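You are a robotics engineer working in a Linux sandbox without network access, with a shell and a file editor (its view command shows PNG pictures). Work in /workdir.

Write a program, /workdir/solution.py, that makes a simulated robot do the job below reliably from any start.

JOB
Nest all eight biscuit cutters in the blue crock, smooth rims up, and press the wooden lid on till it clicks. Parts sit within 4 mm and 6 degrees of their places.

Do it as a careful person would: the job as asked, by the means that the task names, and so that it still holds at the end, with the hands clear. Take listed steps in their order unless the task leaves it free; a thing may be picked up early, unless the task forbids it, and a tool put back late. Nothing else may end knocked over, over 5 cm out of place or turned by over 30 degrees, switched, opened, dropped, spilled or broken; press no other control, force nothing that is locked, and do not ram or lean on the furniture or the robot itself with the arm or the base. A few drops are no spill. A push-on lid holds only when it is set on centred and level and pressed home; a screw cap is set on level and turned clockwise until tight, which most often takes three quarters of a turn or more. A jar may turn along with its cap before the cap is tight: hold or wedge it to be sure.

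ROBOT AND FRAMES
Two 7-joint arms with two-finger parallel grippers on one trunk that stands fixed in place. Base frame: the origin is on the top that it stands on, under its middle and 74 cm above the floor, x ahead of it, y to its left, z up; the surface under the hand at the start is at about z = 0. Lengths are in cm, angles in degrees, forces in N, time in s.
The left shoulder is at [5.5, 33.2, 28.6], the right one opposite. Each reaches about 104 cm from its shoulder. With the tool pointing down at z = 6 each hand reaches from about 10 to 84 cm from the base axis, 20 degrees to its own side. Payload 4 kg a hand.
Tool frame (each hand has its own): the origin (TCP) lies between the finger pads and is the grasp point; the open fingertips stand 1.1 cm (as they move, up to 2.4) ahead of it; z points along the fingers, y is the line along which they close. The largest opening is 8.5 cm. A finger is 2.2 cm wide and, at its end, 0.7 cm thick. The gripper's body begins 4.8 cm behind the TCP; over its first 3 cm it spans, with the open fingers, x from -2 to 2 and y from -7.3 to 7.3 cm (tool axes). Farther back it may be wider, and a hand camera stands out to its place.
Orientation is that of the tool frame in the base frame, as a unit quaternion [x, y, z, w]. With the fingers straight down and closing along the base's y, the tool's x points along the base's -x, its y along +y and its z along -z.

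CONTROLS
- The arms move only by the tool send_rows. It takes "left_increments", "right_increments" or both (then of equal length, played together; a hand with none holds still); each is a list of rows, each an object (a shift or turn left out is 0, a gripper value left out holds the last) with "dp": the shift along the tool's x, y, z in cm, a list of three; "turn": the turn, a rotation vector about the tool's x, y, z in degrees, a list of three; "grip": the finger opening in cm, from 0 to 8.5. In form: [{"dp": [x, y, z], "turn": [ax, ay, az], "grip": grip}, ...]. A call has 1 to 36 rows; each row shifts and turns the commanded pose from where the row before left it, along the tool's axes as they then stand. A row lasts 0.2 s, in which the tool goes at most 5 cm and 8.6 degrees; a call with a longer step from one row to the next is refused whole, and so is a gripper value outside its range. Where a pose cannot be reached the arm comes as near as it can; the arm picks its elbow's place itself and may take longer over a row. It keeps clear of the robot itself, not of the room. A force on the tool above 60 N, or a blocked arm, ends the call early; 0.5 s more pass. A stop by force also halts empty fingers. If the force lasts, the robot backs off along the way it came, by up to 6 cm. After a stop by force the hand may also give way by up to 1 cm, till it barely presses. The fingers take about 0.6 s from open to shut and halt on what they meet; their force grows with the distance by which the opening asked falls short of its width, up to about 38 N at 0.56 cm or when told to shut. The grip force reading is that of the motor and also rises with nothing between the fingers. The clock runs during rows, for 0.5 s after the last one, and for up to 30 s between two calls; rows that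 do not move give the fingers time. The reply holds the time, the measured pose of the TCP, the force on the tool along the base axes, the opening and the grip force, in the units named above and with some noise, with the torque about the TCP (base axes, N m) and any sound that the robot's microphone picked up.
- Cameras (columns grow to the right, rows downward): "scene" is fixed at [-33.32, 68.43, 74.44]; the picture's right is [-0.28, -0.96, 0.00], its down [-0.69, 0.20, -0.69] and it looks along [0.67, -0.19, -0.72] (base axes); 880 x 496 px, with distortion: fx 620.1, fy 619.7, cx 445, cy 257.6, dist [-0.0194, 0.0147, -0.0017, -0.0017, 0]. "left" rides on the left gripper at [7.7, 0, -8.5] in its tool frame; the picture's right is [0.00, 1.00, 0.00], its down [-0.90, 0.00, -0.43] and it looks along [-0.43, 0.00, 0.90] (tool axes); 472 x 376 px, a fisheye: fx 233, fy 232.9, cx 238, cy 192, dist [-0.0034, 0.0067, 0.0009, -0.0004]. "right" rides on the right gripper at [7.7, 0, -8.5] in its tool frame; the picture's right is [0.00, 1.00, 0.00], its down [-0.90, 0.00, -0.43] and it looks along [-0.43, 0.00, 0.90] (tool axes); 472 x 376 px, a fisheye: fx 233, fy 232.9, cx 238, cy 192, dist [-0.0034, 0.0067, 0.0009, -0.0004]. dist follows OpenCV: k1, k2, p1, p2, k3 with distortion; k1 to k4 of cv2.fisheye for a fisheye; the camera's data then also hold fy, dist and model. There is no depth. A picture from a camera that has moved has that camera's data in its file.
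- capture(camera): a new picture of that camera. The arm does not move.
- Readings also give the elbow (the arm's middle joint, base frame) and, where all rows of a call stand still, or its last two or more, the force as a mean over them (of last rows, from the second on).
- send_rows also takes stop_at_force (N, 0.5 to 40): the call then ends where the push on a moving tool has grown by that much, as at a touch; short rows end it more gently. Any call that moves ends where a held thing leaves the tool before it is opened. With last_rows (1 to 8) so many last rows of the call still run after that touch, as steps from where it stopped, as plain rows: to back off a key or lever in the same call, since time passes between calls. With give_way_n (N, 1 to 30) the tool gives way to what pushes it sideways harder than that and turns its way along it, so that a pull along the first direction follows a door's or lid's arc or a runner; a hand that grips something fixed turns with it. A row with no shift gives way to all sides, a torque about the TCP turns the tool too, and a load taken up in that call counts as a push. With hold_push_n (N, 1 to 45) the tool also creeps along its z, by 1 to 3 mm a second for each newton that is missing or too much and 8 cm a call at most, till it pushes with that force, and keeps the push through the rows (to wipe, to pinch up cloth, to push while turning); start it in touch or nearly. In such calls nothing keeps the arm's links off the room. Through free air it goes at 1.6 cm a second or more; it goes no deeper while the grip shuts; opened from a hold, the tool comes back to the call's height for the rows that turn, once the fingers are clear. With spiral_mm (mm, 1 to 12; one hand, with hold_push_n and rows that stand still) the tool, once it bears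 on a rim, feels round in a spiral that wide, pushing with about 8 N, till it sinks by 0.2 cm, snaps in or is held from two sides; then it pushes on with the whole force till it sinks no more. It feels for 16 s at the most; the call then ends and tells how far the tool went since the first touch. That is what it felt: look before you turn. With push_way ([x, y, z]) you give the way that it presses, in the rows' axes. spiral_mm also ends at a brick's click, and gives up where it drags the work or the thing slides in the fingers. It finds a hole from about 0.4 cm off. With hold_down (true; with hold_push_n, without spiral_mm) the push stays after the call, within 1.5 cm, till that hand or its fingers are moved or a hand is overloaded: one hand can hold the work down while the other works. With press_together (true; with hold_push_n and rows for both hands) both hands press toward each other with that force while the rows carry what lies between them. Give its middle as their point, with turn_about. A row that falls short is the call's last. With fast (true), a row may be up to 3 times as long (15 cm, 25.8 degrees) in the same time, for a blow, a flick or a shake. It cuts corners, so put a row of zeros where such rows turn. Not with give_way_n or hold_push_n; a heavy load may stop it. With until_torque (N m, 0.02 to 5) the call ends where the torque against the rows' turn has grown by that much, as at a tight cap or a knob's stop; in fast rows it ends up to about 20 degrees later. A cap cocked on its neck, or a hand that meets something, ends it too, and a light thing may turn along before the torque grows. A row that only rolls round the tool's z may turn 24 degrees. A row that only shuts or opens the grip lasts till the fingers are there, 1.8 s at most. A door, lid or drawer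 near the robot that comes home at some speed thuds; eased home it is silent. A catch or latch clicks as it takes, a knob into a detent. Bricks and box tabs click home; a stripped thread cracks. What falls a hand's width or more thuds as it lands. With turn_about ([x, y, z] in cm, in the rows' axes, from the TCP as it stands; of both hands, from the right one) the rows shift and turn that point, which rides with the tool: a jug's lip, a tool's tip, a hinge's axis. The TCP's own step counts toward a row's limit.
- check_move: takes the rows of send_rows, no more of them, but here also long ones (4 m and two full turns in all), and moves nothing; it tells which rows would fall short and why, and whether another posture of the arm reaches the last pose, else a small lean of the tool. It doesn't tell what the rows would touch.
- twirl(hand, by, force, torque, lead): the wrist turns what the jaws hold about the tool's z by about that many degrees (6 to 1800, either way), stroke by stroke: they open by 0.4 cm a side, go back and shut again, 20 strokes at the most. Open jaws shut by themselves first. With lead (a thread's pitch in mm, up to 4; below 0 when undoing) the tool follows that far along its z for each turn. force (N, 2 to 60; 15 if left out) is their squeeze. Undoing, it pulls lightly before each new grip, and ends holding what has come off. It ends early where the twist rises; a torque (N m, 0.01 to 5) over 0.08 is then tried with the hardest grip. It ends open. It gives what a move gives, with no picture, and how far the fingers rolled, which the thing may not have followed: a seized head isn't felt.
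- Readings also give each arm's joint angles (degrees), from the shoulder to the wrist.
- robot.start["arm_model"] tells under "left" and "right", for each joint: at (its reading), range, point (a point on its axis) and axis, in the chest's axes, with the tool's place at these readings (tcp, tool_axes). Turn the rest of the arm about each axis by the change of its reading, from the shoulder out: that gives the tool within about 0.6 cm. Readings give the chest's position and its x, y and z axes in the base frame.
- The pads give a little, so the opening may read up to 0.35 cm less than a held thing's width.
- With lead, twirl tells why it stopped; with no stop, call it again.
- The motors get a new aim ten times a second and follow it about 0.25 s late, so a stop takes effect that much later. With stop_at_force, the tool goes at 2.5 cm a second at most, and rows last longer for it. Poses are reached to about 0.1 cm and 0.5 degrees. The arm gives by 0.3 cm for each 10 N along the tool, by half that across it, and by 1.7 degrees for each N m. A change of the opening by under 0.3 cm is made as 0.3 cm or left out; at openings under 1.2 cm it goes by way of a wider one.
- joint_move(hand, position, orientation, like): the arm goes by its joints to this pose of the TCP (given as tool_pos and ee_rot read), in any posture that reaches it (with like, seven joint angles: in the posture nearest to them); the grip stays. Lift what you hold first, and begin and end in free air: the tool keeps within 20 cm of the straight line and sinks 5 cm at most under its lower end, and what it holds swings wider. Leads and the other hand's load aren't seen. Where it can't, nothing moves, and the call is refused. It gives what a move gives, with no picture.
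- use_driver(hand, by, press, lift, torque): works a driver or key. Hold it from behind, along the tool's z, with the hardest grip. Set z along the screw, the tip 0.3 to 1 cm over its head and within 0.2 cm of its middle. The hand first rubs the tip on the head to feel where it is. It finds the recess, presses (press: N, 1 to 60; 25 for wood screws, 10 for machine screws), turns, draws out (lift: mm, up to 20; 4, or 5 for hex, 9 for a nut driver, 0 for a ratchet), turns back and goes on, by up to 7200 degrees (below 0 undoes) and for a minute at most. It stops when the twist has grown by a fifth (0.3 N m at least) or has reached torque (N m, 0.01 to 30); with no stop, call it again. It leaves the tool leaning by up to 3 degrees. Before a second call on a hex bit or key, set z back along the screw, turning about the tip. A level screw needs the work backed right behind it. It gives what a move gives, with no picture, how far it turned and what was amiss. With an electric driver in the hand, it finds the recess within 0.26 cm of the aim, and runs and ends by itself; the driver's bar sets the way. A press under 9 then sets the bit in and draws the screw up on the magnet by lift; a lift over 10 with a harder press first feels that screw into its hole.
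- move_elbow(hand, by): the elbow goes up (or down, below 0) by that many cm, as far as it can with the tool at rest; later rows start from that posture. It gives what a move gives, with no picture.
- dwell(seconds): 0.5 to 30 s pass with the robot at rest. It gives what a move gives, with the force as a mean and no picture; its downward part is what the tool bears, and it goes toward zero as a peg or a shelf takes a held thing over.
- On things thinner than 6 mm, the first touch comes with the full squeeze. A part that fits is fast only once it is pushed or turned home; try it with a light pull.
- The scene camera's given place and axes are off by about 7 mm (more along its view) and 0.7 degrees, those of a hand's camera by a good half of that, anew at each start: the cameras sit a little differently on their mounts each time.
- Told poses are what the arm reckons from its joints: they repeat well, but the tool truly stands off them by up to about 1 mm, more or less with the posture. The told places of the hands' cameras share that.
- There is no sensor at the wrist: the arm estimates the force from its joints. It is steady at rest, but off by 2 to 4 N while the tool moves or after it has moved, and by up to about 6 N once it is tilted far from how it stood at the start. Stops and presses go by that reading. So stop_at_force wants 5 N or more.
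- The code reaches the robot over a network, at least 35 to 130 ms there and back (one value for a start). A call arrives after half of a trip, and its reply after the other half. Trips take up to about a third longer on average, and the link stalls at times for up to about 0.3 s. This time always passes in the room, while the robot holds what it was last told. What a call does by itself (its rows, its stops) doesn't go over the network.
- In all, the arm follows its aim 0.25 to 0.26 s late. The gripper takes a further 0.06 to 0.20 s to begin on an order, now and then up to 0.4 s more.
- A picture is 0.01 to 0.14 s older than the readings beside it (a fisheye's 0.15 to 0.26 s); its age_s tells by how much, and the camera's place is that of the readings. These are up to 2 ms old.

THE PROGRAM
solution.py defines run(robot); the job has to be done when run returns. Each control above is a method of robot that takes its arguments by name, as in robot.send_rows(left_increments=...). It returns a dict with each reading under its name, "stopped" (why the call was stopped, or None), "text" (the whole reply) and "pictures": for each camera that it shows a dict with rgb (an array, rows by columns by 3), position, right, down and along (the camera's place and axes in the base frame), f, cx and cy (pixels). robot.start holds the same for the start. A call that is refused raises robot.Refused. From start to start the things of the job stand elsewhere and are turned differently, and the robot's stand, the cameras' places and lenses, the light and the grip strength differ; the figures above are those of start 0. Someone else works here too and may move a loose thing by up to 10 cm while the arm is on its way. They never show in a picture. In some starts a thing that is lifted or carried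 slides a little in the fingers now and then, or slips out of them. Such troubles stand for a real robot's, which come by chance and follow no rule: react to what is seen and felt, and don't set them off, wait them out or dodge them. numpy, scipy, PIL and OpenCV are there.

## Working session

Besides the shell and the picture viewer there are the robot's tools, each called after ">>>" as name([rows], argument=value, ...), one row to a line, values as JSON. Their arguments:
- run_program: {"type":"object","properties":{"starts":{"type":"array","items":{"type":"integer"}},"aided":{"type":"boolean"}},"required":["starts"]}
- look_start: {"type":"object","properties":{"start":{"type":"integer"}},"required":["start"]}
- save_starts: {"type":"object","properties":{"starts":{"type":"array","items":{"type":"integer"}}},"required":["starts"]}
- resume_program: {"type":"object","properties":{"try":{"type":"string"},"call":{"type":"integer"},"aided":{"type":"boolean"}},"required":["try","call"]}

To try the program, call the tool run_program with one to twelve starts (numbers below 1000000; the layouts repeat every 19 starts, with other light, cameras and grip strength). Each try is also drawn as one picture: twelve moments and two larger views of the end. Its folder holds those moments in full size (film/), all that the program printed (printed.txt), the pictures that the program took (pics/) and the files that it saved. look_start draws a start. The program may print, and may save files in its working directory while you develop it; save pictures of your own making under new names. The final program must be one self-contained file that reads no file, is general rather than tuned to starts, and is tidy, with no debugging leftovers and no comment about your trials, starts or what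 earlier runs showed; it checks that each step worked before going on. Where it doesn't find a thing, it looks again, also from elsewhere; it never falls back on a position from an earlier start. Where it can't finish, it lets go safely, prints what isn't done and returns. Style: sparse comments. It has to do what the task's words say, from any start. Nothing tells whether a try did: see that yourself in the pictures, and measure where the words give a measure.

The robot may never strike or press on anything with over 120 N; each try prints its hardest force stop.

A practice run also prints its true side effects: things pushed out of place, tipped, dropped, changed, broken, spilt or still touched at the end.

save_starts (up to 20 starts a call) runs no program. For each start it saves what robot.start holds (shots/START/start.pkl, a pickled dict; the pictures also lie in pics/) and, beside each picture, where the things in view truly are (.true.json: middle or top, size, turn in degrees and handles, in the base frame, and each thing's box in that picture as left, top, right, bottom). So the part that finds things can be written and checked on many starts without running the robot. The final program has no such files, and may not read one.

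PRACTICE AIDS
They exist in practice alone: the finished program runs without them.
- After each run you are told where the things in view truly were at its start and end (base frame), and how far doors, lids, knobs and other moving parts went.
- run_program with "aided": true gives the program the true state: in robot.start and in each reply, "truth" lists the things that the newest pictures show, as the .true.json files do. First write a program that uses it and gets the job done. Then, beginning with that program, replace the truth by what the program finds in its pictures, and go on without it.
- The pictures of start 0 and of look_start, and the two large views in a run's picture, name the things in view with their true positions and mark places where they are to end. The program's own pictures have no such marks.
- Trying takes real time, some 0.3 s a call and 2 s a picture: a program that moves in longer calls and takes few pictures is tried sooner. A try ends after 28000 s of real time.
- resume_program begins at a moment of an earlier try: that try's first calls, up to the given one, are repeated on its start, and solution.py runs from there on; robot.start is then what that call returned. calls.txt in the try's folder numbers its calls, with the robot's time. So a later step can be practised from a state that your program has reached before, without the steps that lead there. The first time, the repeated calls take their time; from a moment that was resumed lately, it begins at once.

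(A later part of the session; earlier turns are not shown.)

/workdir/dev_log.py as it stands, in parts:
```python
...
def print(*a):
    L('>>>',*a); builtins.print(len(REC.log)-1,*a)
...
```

>>> run_program(starts=[100,101,102,103,104,105,106,107,108,109])

```text
start 100: the program ran to its end; ended at 383 s after 274 calls; force stops 0; side effects: none; picture: runs/018_start100/film.png
truly, at the start (base frame, cm): stoneware crock middle [36.2, 20.3, 2.2], turned -98.0 degrees; white biscuit cutter middle [50.0, 14.2, 1.6], turned 99.0 degrees; teal biscuit cutter middle [19.6, 40.4, 1.6], turned 143.0 degrees; green biscuit cutter middle [25.1, 19.7, 1.6], turned -1.0 degrees; yellow biscuit cutter middle [47.8, 28.0, 1.6], turned 91.0 degrees; orange biscuit cutter middle [31.9, 5.3, 1.6], turned 30.0 degrees; red biscuit cutter middle [26.1, -4.7, 1.6], turned 36.0 degrees; pink biscuit cutter middle [32.6, 32.4, 1.6], turned -27.0 degrees; purple biscuit cutter middle [19.0, 31.8, 1.6], turned -33.0 degrees; wooden lid middle [47.5, -1.5, 1.8], turned 20.0 degrees; gingerbread door gable middle [42.4, -18.8, 5.2], turned -90.0 degrees; gingerbread side wall middle [38.6, -18.8, 3.6], turned -90.0 degrees; gingerbread side wall middle [34.8, -18.8, 3.6], turned -90.0 degrees; gingerbread back gable middle [46.2, -18.8, 5.2], turned -90.0 degrees; wall biscuit holder middle [40.5, -18.8, 0.9], turned -90.0 degrees; gingerbread roof panel middle [27.0, -18.8, 1.1], turned 0.0 degrees
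truly, at the end (base frame, cm): stoneware crock middle [35.9, 13.5, 2.2], turned -100.0 degrees; white biscuit cutter middle [35.8, 13.5, 2.6], turned 85.0 degrees; teal biscuit cutter middle [35.9, 13.5, 2.6], turned 142.0 degrees; green biscuit cutter middle [35.9, 13.5, 2.6], turned -1.0 degrees; yellow biscuit cutter middle [35.8, 13.5, 2.6], turned 91.0 degrees; orange biscuit cutter middle [35.8, 13.4, 2.6], turned 29.0 degrees; red biscuit cutter middle [35.8, 13.3, 2.6], turned 38.0 degrees; pink biscuit cutter middle [35.8, 13.3, 2.6], turned -25.0 degrees; purple biscuit cutter middle [35.8, 13.4, 2.6], turned -29.0 degrees; wooden lid middle [35.9, 13.5, 5.4], turned 21.0 degrees; gingerbread side wall middle [34.8, -18.8, 3.6], turned -90.0 degrees; gingerbread side wall middle [38.6, -18.8, 3.6], turned -90.0 degrees; gingerbread door gable middle [42.4, -18.8, 5.2], turned -90.0 degrees; gingerbread back gable middle [46.2, -18.8, 5.2], turned -90.0 degrees; wall biscuit holder middle [40.5, -18.8, 0.9], turned -90.0 degrees; gingerbread roof panel middle [27.0, -18.8, 1.1], turned 0.0 degrees
All eight cutters are nested and the lid has clicked home.

start 101: the program ran to its end; ended at 369 s after 273 calls; force stops 0; side effects: none; picture: runs/018_start101/film.png
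truly, at the start (base frame, cm): stoneware crock middle [39.0, 21.0, 2.2], turned 76.0 degrees; white biscuit cutter middle [58.4, 23.1, 1.6], turned 30.0 degrees; teal biscuit cutter middle [37.7, 39.1, 1.6], turned -94.0 degrees; green biscuit cutter middle [40.1, -3.4, 1.6], turned -92.0 degrees; yellow biscuit cutter middle [17.2, 37.8, 1.6], turned 100.0 degrees; orange biscuit cutter middle [27.1, 3.5, 1.6], turned 44.0 degrees; red biscuit cutter middle [26.1, 18.6, 1.6], turned 177.0 degrees; pink biscuit cutter middle [25.3, 31.3, 1.6], turned 95.0 degrees; purple biscuit cutter middle [19.6, 1.9, 1.6], turned -133.0 degrees; wooden lid middle [55.8, -1.6, 1.8], turned 130.0 degrees; gingerbread door gable middle [42.4, -18.8, 5.2], turned -90.0 degrees; gingerbread side wall middle [38.6, -18.8, 3.6], turned -90.0 degrees; gingerbread side wall middle [34.8, -18.8, 3.6], turned -90.0 degrees; gingerbread back gable middle [46.2, -18.8, 5.2], turned -90.0 degrees; wall biscuit holder middle [40.5, -18.8, 0.9], turned -90.0 degrees; gingerbread roof panel middle [27.0, -18.8, 1.1], turned 0.0 degrees
truly, at the end (base frame, cm): stoneware crock middle [39.0, 20.9, 2.2], turned 76.0 degrees; white biscuit cutter middle [39.1, 20.9, 2.6], turned 30.0 degrees; teal biscuit cutter middle [39.0, 20.9, 2.6], turned -87.0 degrees; green biscuit cutter middle [39.0, 20.9, 2.6], turned -92.0 degrees; yellow biscuit cutter middle [39.0, 20.9, 2.6], turned 98.0 degrees; orange biscuit cutter middle [39.0, 20.9, 2.6], turned 44.0 degrees; red biscuit cutter middle [39.1, 20.9, 2.6], turned 176.0 degrees; pink biscuit cutter middle [39.0, 20.9, 2.6], turned 93.0 degrees; purple biscuit cutter middle [39.1, 21.0, 2.6], turned -132.0 degrees; wooden lid middle [39.0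, 20.9, 5.4], turned 130.0 degrees; gingerbread door gable middle [42.4, -18.8, 5.2], turned -90.0 degrees; gingerbread back gable middle [46.2, -18.8, 5.2], turned -90.0 degrees; gingerbread side wall middle [38.6, -18.8, 3.6], turned -90.0 degrees; gingerbread side wall middle [34.8, -18.8, 3.6], turned -90.0 degrees; wall biscuit holder middle [40.5, -18.8, 0.9], turned -90.0 degrees
All eight cutters are nested and the lid has clicked home.

start 102: the program ran to its end; ended at 519 s after 357 calls; force stops 0; side effects: none; picture: runs/018_start102/film.png
truly, at the start (base frame, cm): stoneware crock middle [30.2, 16.6, 2.2], turned 176.0 degrees; white biscuit cutter middle [17.6, 27.1, 1.6], turned -116.0 degrees; teal biscuit cutter middle [43.6, 14.8, 1.6], turned -48.0 degrees; green biscuit cutter middle [55.2, 14.7, 1.6], turned -114.0 degrees; yellow biscuit cutter middle [43.5, 37.9, 1.6], turned 169.0 degrees; orange biscuit cutter middle [31.9, 6.4, 1.6], turned -91.0 degrees; red biscuit cutter middle [51.7, 24.7, 1.6], turned -104.0 degrees; pink biscuit cutter middle [14.0, 10.3, 1.6], turned -121.0 degrees; purple biscuit cutter middle [21.9, 1.8, 1.6], turned 37.0 degrees; wooden lid middle [53.2, 0.6, 1.8], turned -155.0 degrees; gingerbread door gable middle [42.4, -18.8, 5.2], turned -90.0 degrees; gingerbread side wall middle [38.6, -18.8, 3.6], turned -90.0 degrees; gingerbread side wall middle [34.8, -18.8, 3.6], turned -90.0 degrees; gingerbread back gable middle [46.2, -18.8, 5.2], turned -90.0 degrees; wall biscuit holder middle [40.5, -18.8, 0.9], turned -90.0 degrees; gingerbread roof panel middle [27.0, -18.8, 1.1], turned 0.0 degrees
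truly, at the end (base frame, cm): stoneware crock middle [30.2, 16.4, 2.2], turned 176.0 degrees; white biscuit cutter middle [30.3, 16.5, 2.6], turned -117.0 degrees; teal biscuit cutter middle [30.3, 16.4, 2.6], turned -48.0 degrees; green biscuit cutter middle [30.2, 16.4, 2.6], turned -112.0 degrees; yellow biscuit cutter middle [30.3, 16.3, 2.6], turned 176.0 degrees; orange biscuit cutter middle [30.3, 16.4, 2.6], turned -89.0 degrees; red biscuit cutter middle [30.3, 16.4, 2.6], turned -101.0 degrees; pink biscuit cutter middle [30.3, 16.3, 2.6], turned -120.0 degrees; purple biscuit cutter middle [30.3, 16.3, 2.6], turned -101.0 degrees; wooden lid middle [30.2, 16.4, 5.4], turned -155.0 degrees; gingerbread side wall middle [34.8, -18.8, 3.6], turned -90.0 degrees; gingerbread side wall middle [38.6, -18.8, 3.6], turned -90.0 degrees; gingerbread roof panel middle [27.0, -18.8, 1.1], turned 0.0 degrees; gingerbread door gable middle [42.4, -18.8, 5.2], turned -90.0 degrees; wall biscuit holder middle [40.5, -18.8, 0.9], turned -90.0 degrees; gingerbread back gable middle [46.2, -18.8, 5.2], turned -90.0 degrees
Trying again: purple slipped out of the fingers
All eight cutters are nested and the lid has clicked home.

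start 103: the program ran to its end; ended at 468 s after 321 calls; force stops 0; side effects: none; picture: runs/018_start103/film.png
truly, at the start (base frame, cm): stoneware crock middle [35.5, 21.8, 2.2], turned -106.0 degrees; white biscuit cutter middle [51.9, 29.7, 1.6], turned -163.0 degrees; teal biscuit cutter middle [47.3, 42.1, 1.6], turned 62.0 degrees; green biscuit cutter middle [24.9, 5.4, 1.6], turned 39.0 degrees; yellow biscuit cutter middle [30.3, 35.0, 1.6], turned -39.0 degrees; orange biscuit cutter middle [39.4, 10.6, 1.6], turned -92.0 degrees; red biscuit cutter middle [31.1, 44.6, 1.6], turned 126.0 degrees; pink biscuit cutter middle [37.2, 52.0, 1.6], turned -175.0 degrees; purple biscuit cutter middle [22.5, 39.9, 1.6], turned 89.0 degrees; wooden lid middle [49.4, 16.5, 1.8], turned 177.0 degrees; gingerbread door gable middle [42.4, -8.8, 5.2], turned -90.0 degrees; gingerbread back gable middle [46.2, -8.8, 5.2], turned -90.0 degrees; gingerbread side wall middle [38.6, -8.8, 3.6], turned -90.0 degrees; gingerbread side wall middle [34.8, -8.8, 3.6], turned -90.0 degrees; wall biscuit holder middle [40.5, -8.8, 0.9], turned -90.0 degrees; gingerbread roof panel middle [27.0, -8.8, 1.1], turned 0.0 degrees
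truly, at the end (base frame, cm): stoneware crock middle [35.5, 21.8, 2.2], turned -106.0 degrees; white biscuit cutter middle [35.4, 21.8, 2.6], turned -171.0 degrees; teal biscuit cutter middle [35.3, 21.8, 2.6], turned 40.0 degrees; green biscuit cutter middle [35.3, 21.8, 2.6], turned 39.0 degrees; yellow biscuit cutter middle [35.4, 21.9, 2.6], turned -39.0 degrees; orange biscuit cutter middle [35.5, 21.9, 2.6], turned -90.0 degrees; red biscuit cutter middle [35.4, 21.8, 2.6], turned 142.0 degrees; pink biscuit cutter middle [35.4, 21.8, 2.6], turned 145.0 degrees; purple biscuit cutter middle [35.5, 21.8, 2.6], turned 91.0 degrees; wooden lid middle [35.5, 21.8, 5.4], turned 177.0 degrees; gingerbread side wall middle [34.8, -8.8, 3.6], turned -90.0 degrees; gingerbread side wall middle [38.6, -8.8, 3.6], turned -90.0 degrees; gingerbread door gable middle [42.4, -8.8, 5.2], turned -90.0 degrees; gingerbread back gable middle [46.2, -8.8, 5.2], turned -90.0 degrees; wall biscuit holder middle [40.5, -8.8, 0.9], turned -90.0 degrees; gingerbread roof panel middle [27.0, -8.8, 1.1], turned 0.0 degrees
Trying again: the fingers missed pink
All eight cutters are nested and the lid has clicked home.

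start 104: the program ran to its end; ended at 426 s after 302 calls; force stops 0; side effects: none; picture: runs/018_start104/film.png
truly, at the start (base frame, cm): stoneware crock middle [35.5, 12.9, 2.2], turned 167.0 degrees; white biscuit cutter middle [56.3, 21.4, 1.6], turned -68.0 degrees; teal biscuit cutter middle [20.0, 17.6, 1.6], turned -62.0 degrees; green biscuit cutter middle [43.2, 25.0, 1.6], turned 4.0 degrees; yellow biscuit cutter middle [31.5, 35.8, 1.6], turned 59.0 degrees; orange biscuit cutter middle [37.5, -0.7, 1.6], turned 107.0 degrees; red biscuit cutter middle [32.9, 24.0, 1.6], turned -158.0 degrees; pink biscuit cutter middle [19.2, 5.4, 1.6], turned 62.0 degrees; purple biscuit cutter middle [23.2, 33.3, 1.6], turned 57.0 degrees; wooden lid middle [55.3, 5.4, 1.8], turned 61.0 degrees; gingerbread door gable middle [42.4, -18.8, 5.2], turned -90.0 degrees; gingerbread side wall middle [38.6, -18.8, 3.6], turned -90.0 degrees; gingerbread side wall middle [34.8, -18.8, 3.6], turned -90.0 degrees; gingerbread back gable middle [46.2, -18.8, 5.2], turned -90.0 degrees; wall biscuit holder middle [40.5, -18.8, 0.9], turned -90.0 degrees; gingerbread roof panel middle [27.0, -18.8, 1.1], turned 0.0 degrees
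truly, at the end (base frame, cm): stoneware crock middle [35.5, 12.9, 2.2], turned 167.0 degrees; white biscuit cutter middle [35.5, 12.8, 2.6], turned -74.0 degrees; teal biscuit cutter middle [35.5, 12.7, 2.6], turned -61.0 degrees; green biscuit cutter middle [35.5, 12.7, 2.6], turned 5.0 degrees; yellow biscuit cutter middle [35.5, 12.8, 2.6], turned 58.0 degrees; orange biscuit cutter middle [35.5, 12.8, 2.6], turned 108.0 degrees; red biscuit cutter middle [35.6, 12.8, 2.6], turned -158.0 degrees; pink biscuit cutter middle [35.5, 12.9, 2.6], turned 59.0 degrees; purple biscuit cutter middle [35.5, 12.8, 2.6], turned 55.0 degrees; wooden lid middle [35.5, 12.9, 5.4], turned 61.0 degrees; gingerbread side wall middle [34.8, -18.8, 3.6], turned -90.0 degrees; gingerbread side wall middle [38.6, -18.8, 3.6], turned -90.0 degrees; gingerbread door gable middle [42.4, -18.8, 5.2], turned -90.0 degrees; gingerbread back gable middle [46.2, -18.8, 5.2], turned -90.0 degrees; wall biscuit holder middle [40.5, -18.8, 0.9], turned -90.0 degrees; gingerbread roof panel middle [27.0, -18.8, 1.1], turned 0.0 degrees
Trying again: yellow slipped out of the fingers
All eight cutters are nested and the lid has clicked home.

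start 105: the program ran to its end; ended at 384 s after 284 calls; force stops 0; side effects: none; picture: runs/018_start105/film.png
truly, at the start (base frame, cm): stoneware crock middle [20.6, 35.6, 2.2], turned -1.0 degrees; white biscuit cutter middle [45.1, 23.5, 1.6], turned -102.0 degrees; teal biscuit cutter middle [43.0, 37.7, 1.6], turned 89.0 degrees; green biscuit cutter middle [39.3, 9.6, 1.6], turned 52.0 degrees; yellow biscuit cutter middle [24.3, 18.9, 1.6], turned -127.0 degrees; orange biscuit cutter middle [27.2, -2.4, 1.6], turned 42.0 degrees; red biscuit cutter middle [33.7, 21.2, 1.6], turned 88.0 degrees; pink biscuit cutter middle [18.5, 7.3, 1.6], turned -178.0 degrees; purple biscuit cutter middle [28.4, 27.0, 1.6], turned 113.0 degrees; wooden lid middle [52.0, 3.9, 1.8], turned -170.0 degrees; gingerbread door gable middle [42.4, -13.8, 5.2], turned -90.0 degrees; gingerbread side wall middle [38.6, -13.8, 3.6], turned -90.0 degrees; gingerbread side wall middle [34.8, -13.8, 3.6], turned -90.0 degrees; gingerbread back gable middle [46.2, -13.8, 5.2], turned -90.0 degrees; wall biscuit holder middle [40.5, -13.8, 0.9], turned -90.0 degrees; gingerbread roof panel middle [27.0, -13.8, 1.1], turned 0.0 degrees
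truly, at the end (base frame, cm): stoneware crock middle [20.6, 35.7, 2.2], turned -1.0 degrees; white biscuit cutter middle [20.7, 35.7, 2.6], turned -65.0 degrees; teal biscuit cutter middle [20.7, 35.8, 2.6], turned 128.0 degrees; green biscuit cutter middle [20.7, 35.8, 2.6], turned 53.0 degrees; yellow biscuit cutter middle [20.7, 35.8, 2.6], turned -127.0 degrees; orange biscuit cutter middle [20.7, 35.9, 2.6], turned 58.0 degrees; red biscuit cutter middle [20.7, 35.9, 2.6], turned 88.0 degrees; pink biscuit cutter middle [20.7, 35.8, 2.6], turned -177.0 degrees; purple biscuit cutter middle [20.7, 35.8, 2.6], turned 113.0 degrees; wooden lid middle [20.6, 35.7, 5.4], turned -169.0 degrees
Trying again: the fingers missed teal
All eight cutters are nested and the lid has clicked home.

start 106: the program ran to its end; ended at 444 s after 312 calls; force stops 0; side effects: none; picture: runs/018_start106/film.png
truly, at the start (base frame, cm): stoneware crock middle [36.2, 13.7, 2.2], turned -91.0 degrees; white biscuit cutter middle [51.8, 29.3, 1.6], turned -80.0 degrees; teal biscuit cutter middle [36.0, 33.5, 1.6], turned -123.0 degrees; green biscuit cutter middle [17.8, 5.0, 1.6], turned -116.0 degrees; yellow biscuit cutter middle [15.9, 29.1, 1.6], turned 43.0 degrees; orange biscuit cutter middle [29.8, -5.0, 1.6], turned -91.0 degrees; red biscuit cutter middle [26.3, 38.9, 1.6], turned 120.0 degrees; pink biscuit cutter middle [21.9, 18.6, 1.6], turned 130.0 degrees; purple biscuit cutter middle [44.8, 20.8, 1.6], turned 62.0 degrees; wooden lid middle [54.5, 9.0, 1.8], turned 111.0 degrees; gingerbread door gable middle [42.4, -18.8, 5.2], turned -90.0 degrees; gingerbread back gable middle [46.2, -18.8, 5.2], turned -90.0 degrees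; gingerbread side wall middle [38.6, -18.8, 3.6], turned -90.0 degrees; gingerbread side wall middle [34.8, -18.8, 3.6], turned -90.0 degrees; wall biscuit holder middle [40.5, -18.8, 0.9], turned -90.0 degrees; gingerbread roof panel middle [27.0, -18.8, 1.1], turned 0.0 degrees
truly, at the end (base frame, cm): stoneware crock middle [36.2, 13.6, 2.2], turned -91.0 degrees; white biscuit cutter middle [36.2, 13.6, 2.6], turned -81.0 degrees; teal biscuit cutter middle [36.2, 13.6, 2.6], turned -124.0 degrees; green biscuit cutter middle [36.2, 13.7, 2.6], turned -87.0 degrees; yellow biscuit cutter middle [36.1, 13.6, 2.6], turned 42.0 degrees; orange biscuit cutter middle [36.1, 13.7, 2.6], turned -98.0 degrees; red biscuit cutter middle [36.1, 13.8, 2.6], turned 116.0 degrees; pink biscuit cutter middle [36.1, 13.8, 2.6], turned 131.0 degrees; purple biscuit cutter middle [36.1, 13.8, 2.6], turned 58.0 degrees; wooden lid middle [36.2, 13.6, 5.4], turned 111.0 degrees; gingerbread side wall middle [34.8, -18.8, 3.6], turned -90.0 degrees; gingerbread side wall middle [38.6, -18.8, 3.6], turned -90.0 degrees; gingerbread door gable middle [42.4, -18.8, 5.2], turned -90.0 degrees; gingerbread back gable middle [46.2, -18.8, 5.2], turned -90.0 degrees; wall biscuit holder middle [40.5, -18.8, 0.9], turned -90.0 degrees; gingerbread roof panel middle [27.0, -18.8, 1.1], turned 0.0 degrees
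Trying again: green has slid too far in the fingers
Trying again: green is no longer under the hand
All eight cutters are nested and the lid has clicked home.

start 107: the program ran to its end; ended at 405 s after 276 calls; force stops 0; side effects: none; picture: runs/018_start107/film.png
truly, at the start (base frame, cm): stoneware crock middle [42.1, 14.5, 2.2], turned 171.0 degrees; white biscuit cutter middle [59.5, 31.2, 1.6], turned -6.0 degrees; teal biscuit cutter middle [36.8, 37.1, 1.6], turned 147.0 degrees; green biscuit cutter middle [22.8, 2.1, 1.6], turned 31.0 degrees; yellow biscuit cutter middle [24.8, 38.3, 1.6], turned 49.0 degrees; orange biscuit cutter middle [36.4, -4.9, 1.6], turned -113.0 degrees; red biscuit cutter middle [44.5, 26.3, 1.6], turned 37.0 degrees; pink biscuit cutter middle [14.4, 16.3, 1.6], turned 175.0 degrees; purple biscuit cutter middle [20.8, 21.6, 1.6], turned 38.0 degrees; wooden lid middle [51.9, -0.6, 1.8], turned -166.0 degrees; gingerbread door gable middle [42.4, -18.8, 5.2], turned -90.0 degrees; gingerbread side wall middle [38.6, -18.8, 3.6], turned -90.0 degrees; gingerbread side wall middle [34.8, -18.8, 3.6], turned -90.0 degrees; gingerbread back gable middle [46.2, -18.8, 5.2], turned -90.0 degrees; wall biscuit holder middle [40.5, -18.8, 0.9], turned -90.0 degrees; gingerbread roof panel middle [27.0, -18.8, 1.1], turned 0.0 degrees
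truly, at the end (base frame, cm): stoneware crock middle [42.1, 14.5, 2.2], turned 171.0 degrees; white biscuit cutter middle [42.0, 14.4, 2.6], turned -29.0 degrees; teal biscuit cutter middle [42.1, 14.4, 2.6], turned 147.0 degrees; green biscuit cutter middle [42.2, 14.4, 2.6], turned 32.0 degrees; yellow biscuit cutter middle [42.1, 14.4, 2.6], turned 50.0 degrees; orange biscuit cutter middle [42.1, 14.4, 2.6], turned -114.0 degrees; red biscuit cutter middle [42.2, 14.4, 2.6], turned 36.0 degrees; pink biscuit cutter middle [42.1, 14.4, 2.6], turned 174.0 degrees; purple biscuit cutter middle [42.1, 14.5, 2.6], turned 38.0 degrees; wooden lid middle [42.1, 14.5, 5.4], turned -166.0 degrees; gingerbread door gable middle [42.4, -18.8, 5.2], turned -90.0 degrees; gingerbread back gable middle [46.2, -18.8, 5.2], turned -90.0 degrees; gingerbread side wall middle [38.6, -18.8, 3.6], turned -90.0 degrees; gingerbread side wall middle [34.8, -18.8, 3.6], turned -90.0 degrees; wall biscuit holder middle [40.5, -18.8, 0.9], turned -90.0 degrees; gingerbread roof panel middle [27.0, -18.8, 1.1], turned 0.0 degrees
All eight cutters are nested and the lid has clicked home.

start 108: the program ran to its end; ended at 428 s after 299 calls; force stops 0; side effects: none; picture: runs/018_start108/film.png
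truly, at the start (base frame, cm): stoneware crock middle [33.7, 41.5, 2.2], turned -93.0 degrees; white biscuit cutter middle [52.4, 39.1, 1.6], turned 38.0 degrees; teal biscuit cutter middle [42.8, 56.2, 1.6], turned 107.0 degrees; green biscuit cutter middle [35.4, 14.4, 1.6], turned -56.0 degrees; yellow biscuit cutter middle [24.9, 52.7, 1.6], turned 102.0 degrees; orange biscuit cutter middle [30.6, 30.4, 1.6], turned -178.0 degrees; red biscuit cutter middle [18.6, 39.7, 1.6], turned 109.0 degrees; pink biscuit cutter middle [11.7, 47.2, 1.6], turned 63.0 degrees; purple biscuit cutter middle [25.2, 13.4, 1.6], turned 6.0 degrees; wooden lid middle [50.0, 17.4, 1.8], turned 0.0 degrees; gingerbread door gable middle [42.4, 1.2, 5.2], turned -90.0 degrees; gingerbread side wall middle [38.6, 1.2, 3.6], turned -90.0 degrees; gingerbread side wall middle [34.8, 1.2, 3.6], turned -90.0 degrees; gingerbread back gable middle [46.2, 1.2, 5.2], turned -90.0 degrees; wall biscuit holder middle [40.5, 1.2, 0.9], turned -90.0 degrees; gingerbread roof panel middle [27.0, 1.2, 1.1], turned 0.0 degrees
truly, at the end (base frame, cm): stoneware crock middle [33.7, 41.6, 2.2], turned -93.0 degrees; wooden lid middle [33.7, 41.6, 5.4], turned -22.0 degrees; orange lollipop middle [34.8, -40.2, 3.4], turned -90.0 degrees; striped candy stick middle [24.0, -21.0, 1.2], turned 0.0 degrees; slate platter middle [37.0, -21.0, 1.2], turned -90.0 degrees; stick rest middle [24.0, -21.0, 0.6], turned -90.0 degrees; gingerbread roof panel middle [27.0, -43.2, 1.1], turned 0.0 degrees; gingerbread side wall middle [34.8, 1.2, 3.6], turned -90.0 degrees; garden biscuit holder middle [40.5, -43.2, 1.2], turned -90.0 degrees; gingerbread roof panel middle [27.0, 1.2, 1.1], turned 0.0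 degrees; gingerbread side wall middle [38.6, 1.2, 3.6], turned -90.0 degrees; gingerbread door gable middle [42.4, 1.2, 5.2], turned -90.0 degrees; gingerbread leaflet middle [63.4, -21.0, 13.3], turned -90.0 degrees; wall biscuit holder middle [40.5, 1.2, 0.9], turned -90.0 degrees
Trying again: pink is no longer under the hand
All eight cutters are nested and the lid has clicked home.

start 109: the program ran to its end; ended at 413 s after 285 calls; force stops 0; side effects: none; picture: runs/018_start109/film.png
truly, at the start (base frame, cm): stoneware crock middle [33.8, 18.3, 2.2], turned -73.0 degrees; white biscuit cutter middle [54.6, 31.8, 1.6], turned 85.0 degrees; teal biscuit cutter middle [39.7, 34.3, 1.6], turned -85.0 degrees; green biscuit cutter middle [49.9, -3.0, 1.6], turned -75.0 degrees; yellow biscuit cutter middle [29.6, 34.0, 1.6], turned -175.0 degrees; orange biscuit cutter middle [25.8, -6.1, 1.6], turned -79.0 degrees; red biscuit cutter middle [20.1, 38.8, 1.6], turned -85.0 degrees; pink biscuit cutter middle [40.1, 4.8, 1.6], turned -80.0 degrees; purple biscuit cutter middle [10.0, 21.4, 1.6], turned -81.0 degrees; wooden lid middle [59.9, 12.1, 1.8], turned 77.0 degrees; gingerbread door gable middle [42.4, -18.8, 5.2], turned -90.0 degrees; gingerbread side wall middle [38.6, -18.8, 3.6], turned -90.0 degrees; gingerbread side wall middle [34.8, -18.8, 3.6], turned -90.0 degrees; gingerbread back gable middle [46.2, -18.8, 5.2], turned -90.0 degrees; wall biscuit holder middle [40.5, -18.8, 0.9], turned -90.0 degrees; gingerbread roof panel middle [27.0, -18.8, 1.1], turned 0.0 degrees
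truly, at the end (base frame, cm): stoneware crock middle [33.8, 18.2, 2.2], turned -73.0 degrees; white biscuit cutter middle [33.8, 18.1, 2.6], turned 55.0 degrees; teal biscuit cutter middle [33.8, 18.2, 2.6], turned -86.0 degrees; green biscuit cutter middle [33.9, 18.2, 2.6], turned -75.0 degrees; yellow biscuit cutter middle [33.9, 18.2, 2.6], turned -173.0 degrees; orange biscuit cutter middle [33.8, 18.3, 2.6], turned -81.0 degrees; red biscuit cutter middle [33.7, 18.2, 2.6], turned -83.0 degrees; pink biscuit cutter middle [33.7, 18.3, 2.6], turned -80.0 degrees; purple biscuit cutter middle [33.7, 18.2, 2.6], turned -83.0 degrees; wooden lid middle [33.8, 18.2, 5.4], turned 77.0 degrees; gingerbread side wall middle [34.8, -18.8, 3.6], turned -90.0 degrees; gingerbread side wall middle [38.6, -18.8, 3.6], turned -90.0 degrees; gingerbread door gable middle [42.4, -18.8, 5.2], turned -90.0 degrees; wall biscuit holder middle [40.5, -18.8, 0.9], turned -90.0 degrees; gingerbread back gable middle [46.2, -18.8, 5.2], turned -90.0 degrees; gingerbread roof panel middle [27.0, -18.8, 1.1], turned 0.0 degrees
Trying again: teal is not seen in its place
All eight cutters are nested and the lid has clicked home.
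```

```bash
cd /workdir; cp solution.py final_018.py; ls runs/018_start108 runs/018_start108/film; ls runs/018_start108/pics | tail -8; tail -22 runs/018_start108/calls.txt | cut -c1-200
```

```text
runs/018_start108:
calls.txt
film
film.png
pics
printed.txt
solution.py

runs/018_start108/film:
00_0s.png
01_27s.png
02_49s.png
03_73s.png
04_97s.png
05_128s.png
06_152s.png
07_191s.png
08_239s.png
09_296s.png
10_347s.png
11_428s.png
325_left.json
325_left.png
328_left.json
328_left.png
333_left.json
333_left.png
339_left.json
339_left.png
278 399.4 s send_rows
279 400.5 s dwell
280 400.6 s capture
281 402.2 s send_rows
282 403.6 s send_rows
283 408.1 s joint_move
284 409.2 s dwell
285 409.4 s capture
286 411.3 s send_rows
287 412.4 s dwell
288 412.6 s capture
289 413.9 s send_rows
290 415.1 s send_rows
291 417.1 s send_rows
292 418.2 s dwell
293 418.3 s capture
294 420.1 s send_rows
295 422.0 s send_rows
296 424.6 s send_rows
297 426.4 s joint_move
298 427.5 s dwell
299 427.6 s capture
```

View /workdir/runs/018_start108/film.png

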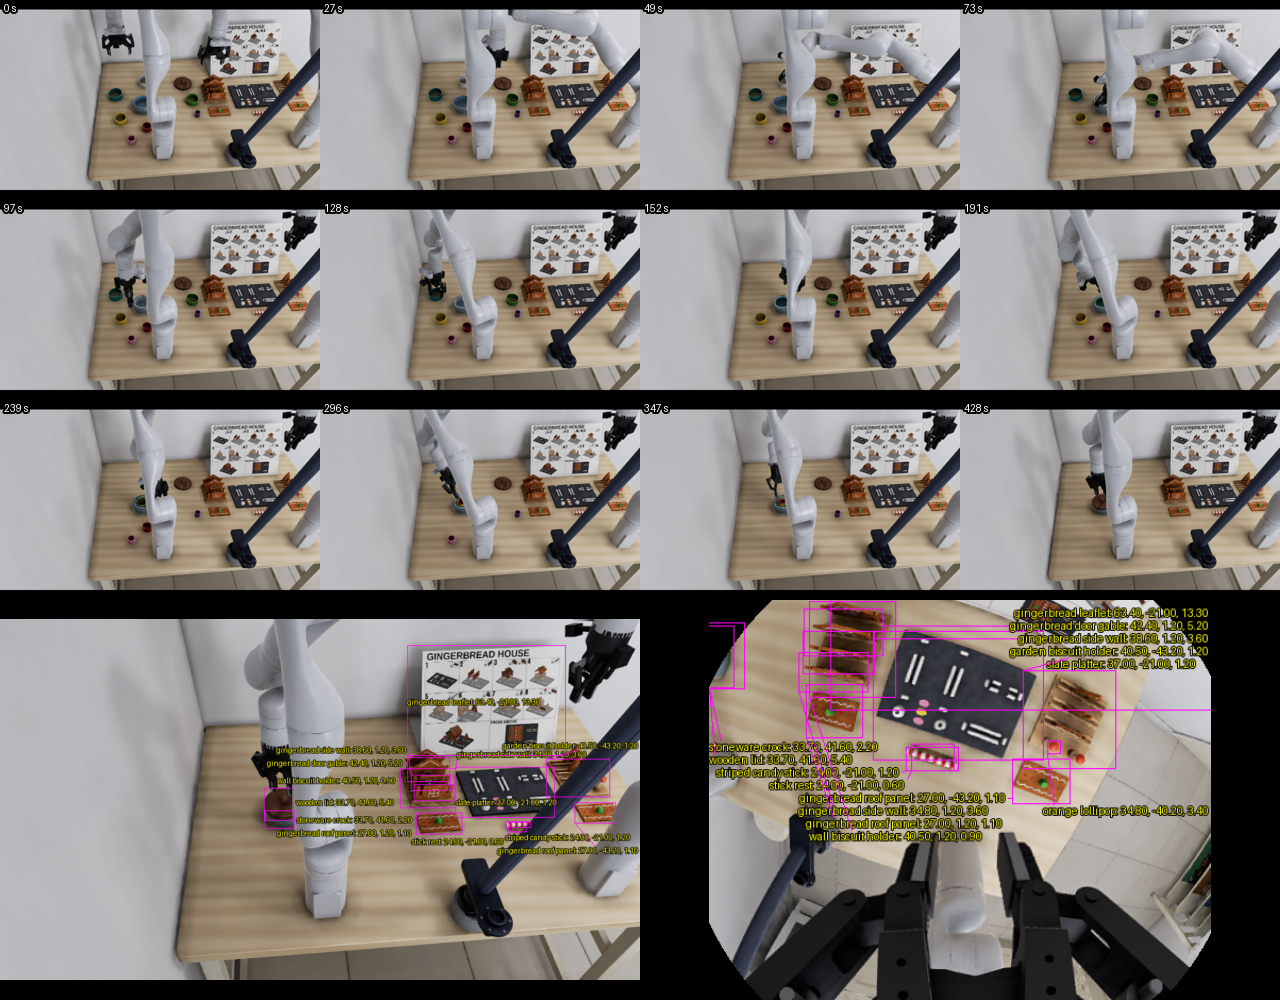

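```bash
cd /workdir; cat > ends.py <<'E'
import sys,glob,cv2,numpy as np
runs=sorted(glob.glob(f'runs/{sys.argv[1]}*'))
back=int(sys.argv[2]) if len(sys.argv)>2 else 8
tiles=[]
for r in runs:
    p=sorted(glob.glob(r+'/pics/*.png'),key=lambda f:int(f.split('/')[-1].split('_')[0]))
    col=[]
    for f in (p[-back],p[-1]):
        im=cv2.imread(f)[20:300,96:376].copy()
        cv2.putText(im,r.split('start')[1]+' '+f.split('/')[-1][:-4],(4,16),0,0.5,(0,0,255),2); col.append(im)
    tiles.append(np.vstack(col))
while len(tiles)%5: tiles.append(0*tiles[0])
cv2.imwrite('v/ends.png',np.vstack([np.hstack(tiles[i:i+5]) for i in range(0,len(tiles),5)]))
E
python3 ends.py 018
```

```text
(no output)
```

View /workdir/v/ends.png

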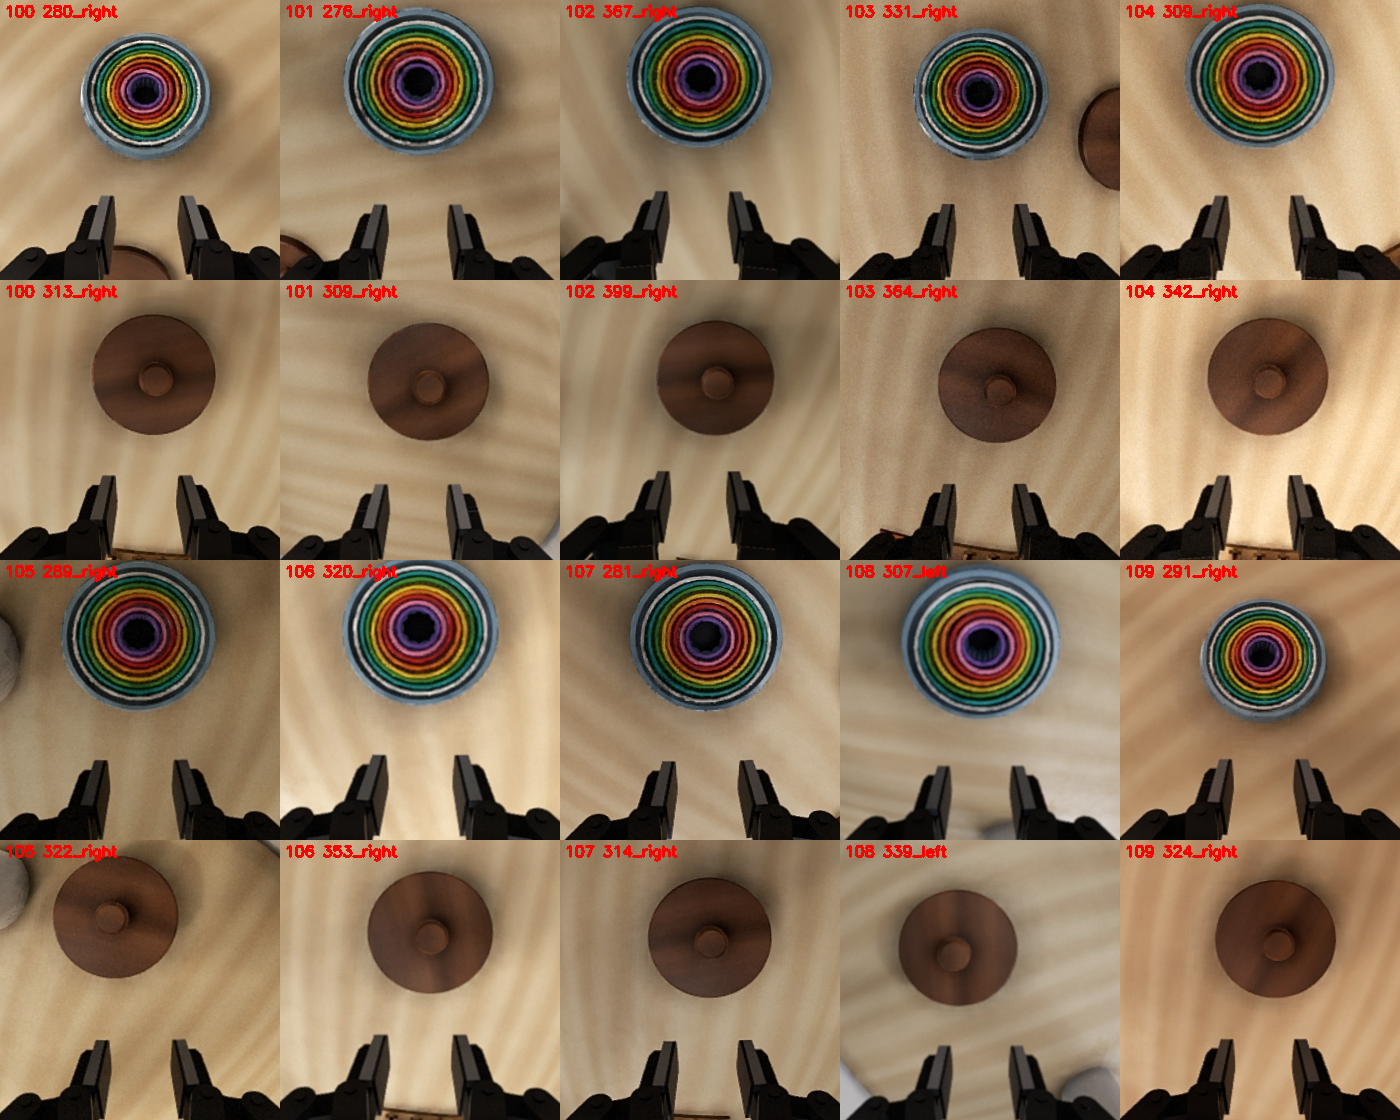

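```bash
cd /workdir; cat > strip.py <<'E'
import sys,glob,cv2,numpy as np
r,a,b=sys.argv[1],int(sys.argv[2]),int(sys.argv[3]); out=sys.argv[4] if len(sys.argv)>4 else 'v/strip.png'
p=sorted(glob.glob(f'runs/{r}/pics/*.png'),key=lambda f:int(f.split('/')[-1].split('_')[0]))
p=[f for f in p if 'scene' not in f and not f.split('/')[-1].startswith('000')]
t=[]
for i,f in list(enumerate(p))[a:b]:
    im=cv2.resize(cv2.imread(f),(236,188),interpolation=cv2.INTER_AREA); cv2.putText(im,f'{i} '+f.split('/')[-1][:-4],(4,14),0,0.45,(0,0,255),1); t.append(im)
while len(t)%6: t.append(0*t[0])
cv2.imwrite(out,np.vstack([np.hstack(t[i:i+6]) for i in range(0,len(t),6)]))
print(len(p))
E
python3 strip.py 018_start100 0 18 v/s100.png; python3 strip.py 018_start109 8 20 v/s109.png; python3 strip.py 018_start105 8 20 v/s105.png;  python3 strip.py 018_start103 38 56 v/s103.png
```

```text
58
62
61
66
```

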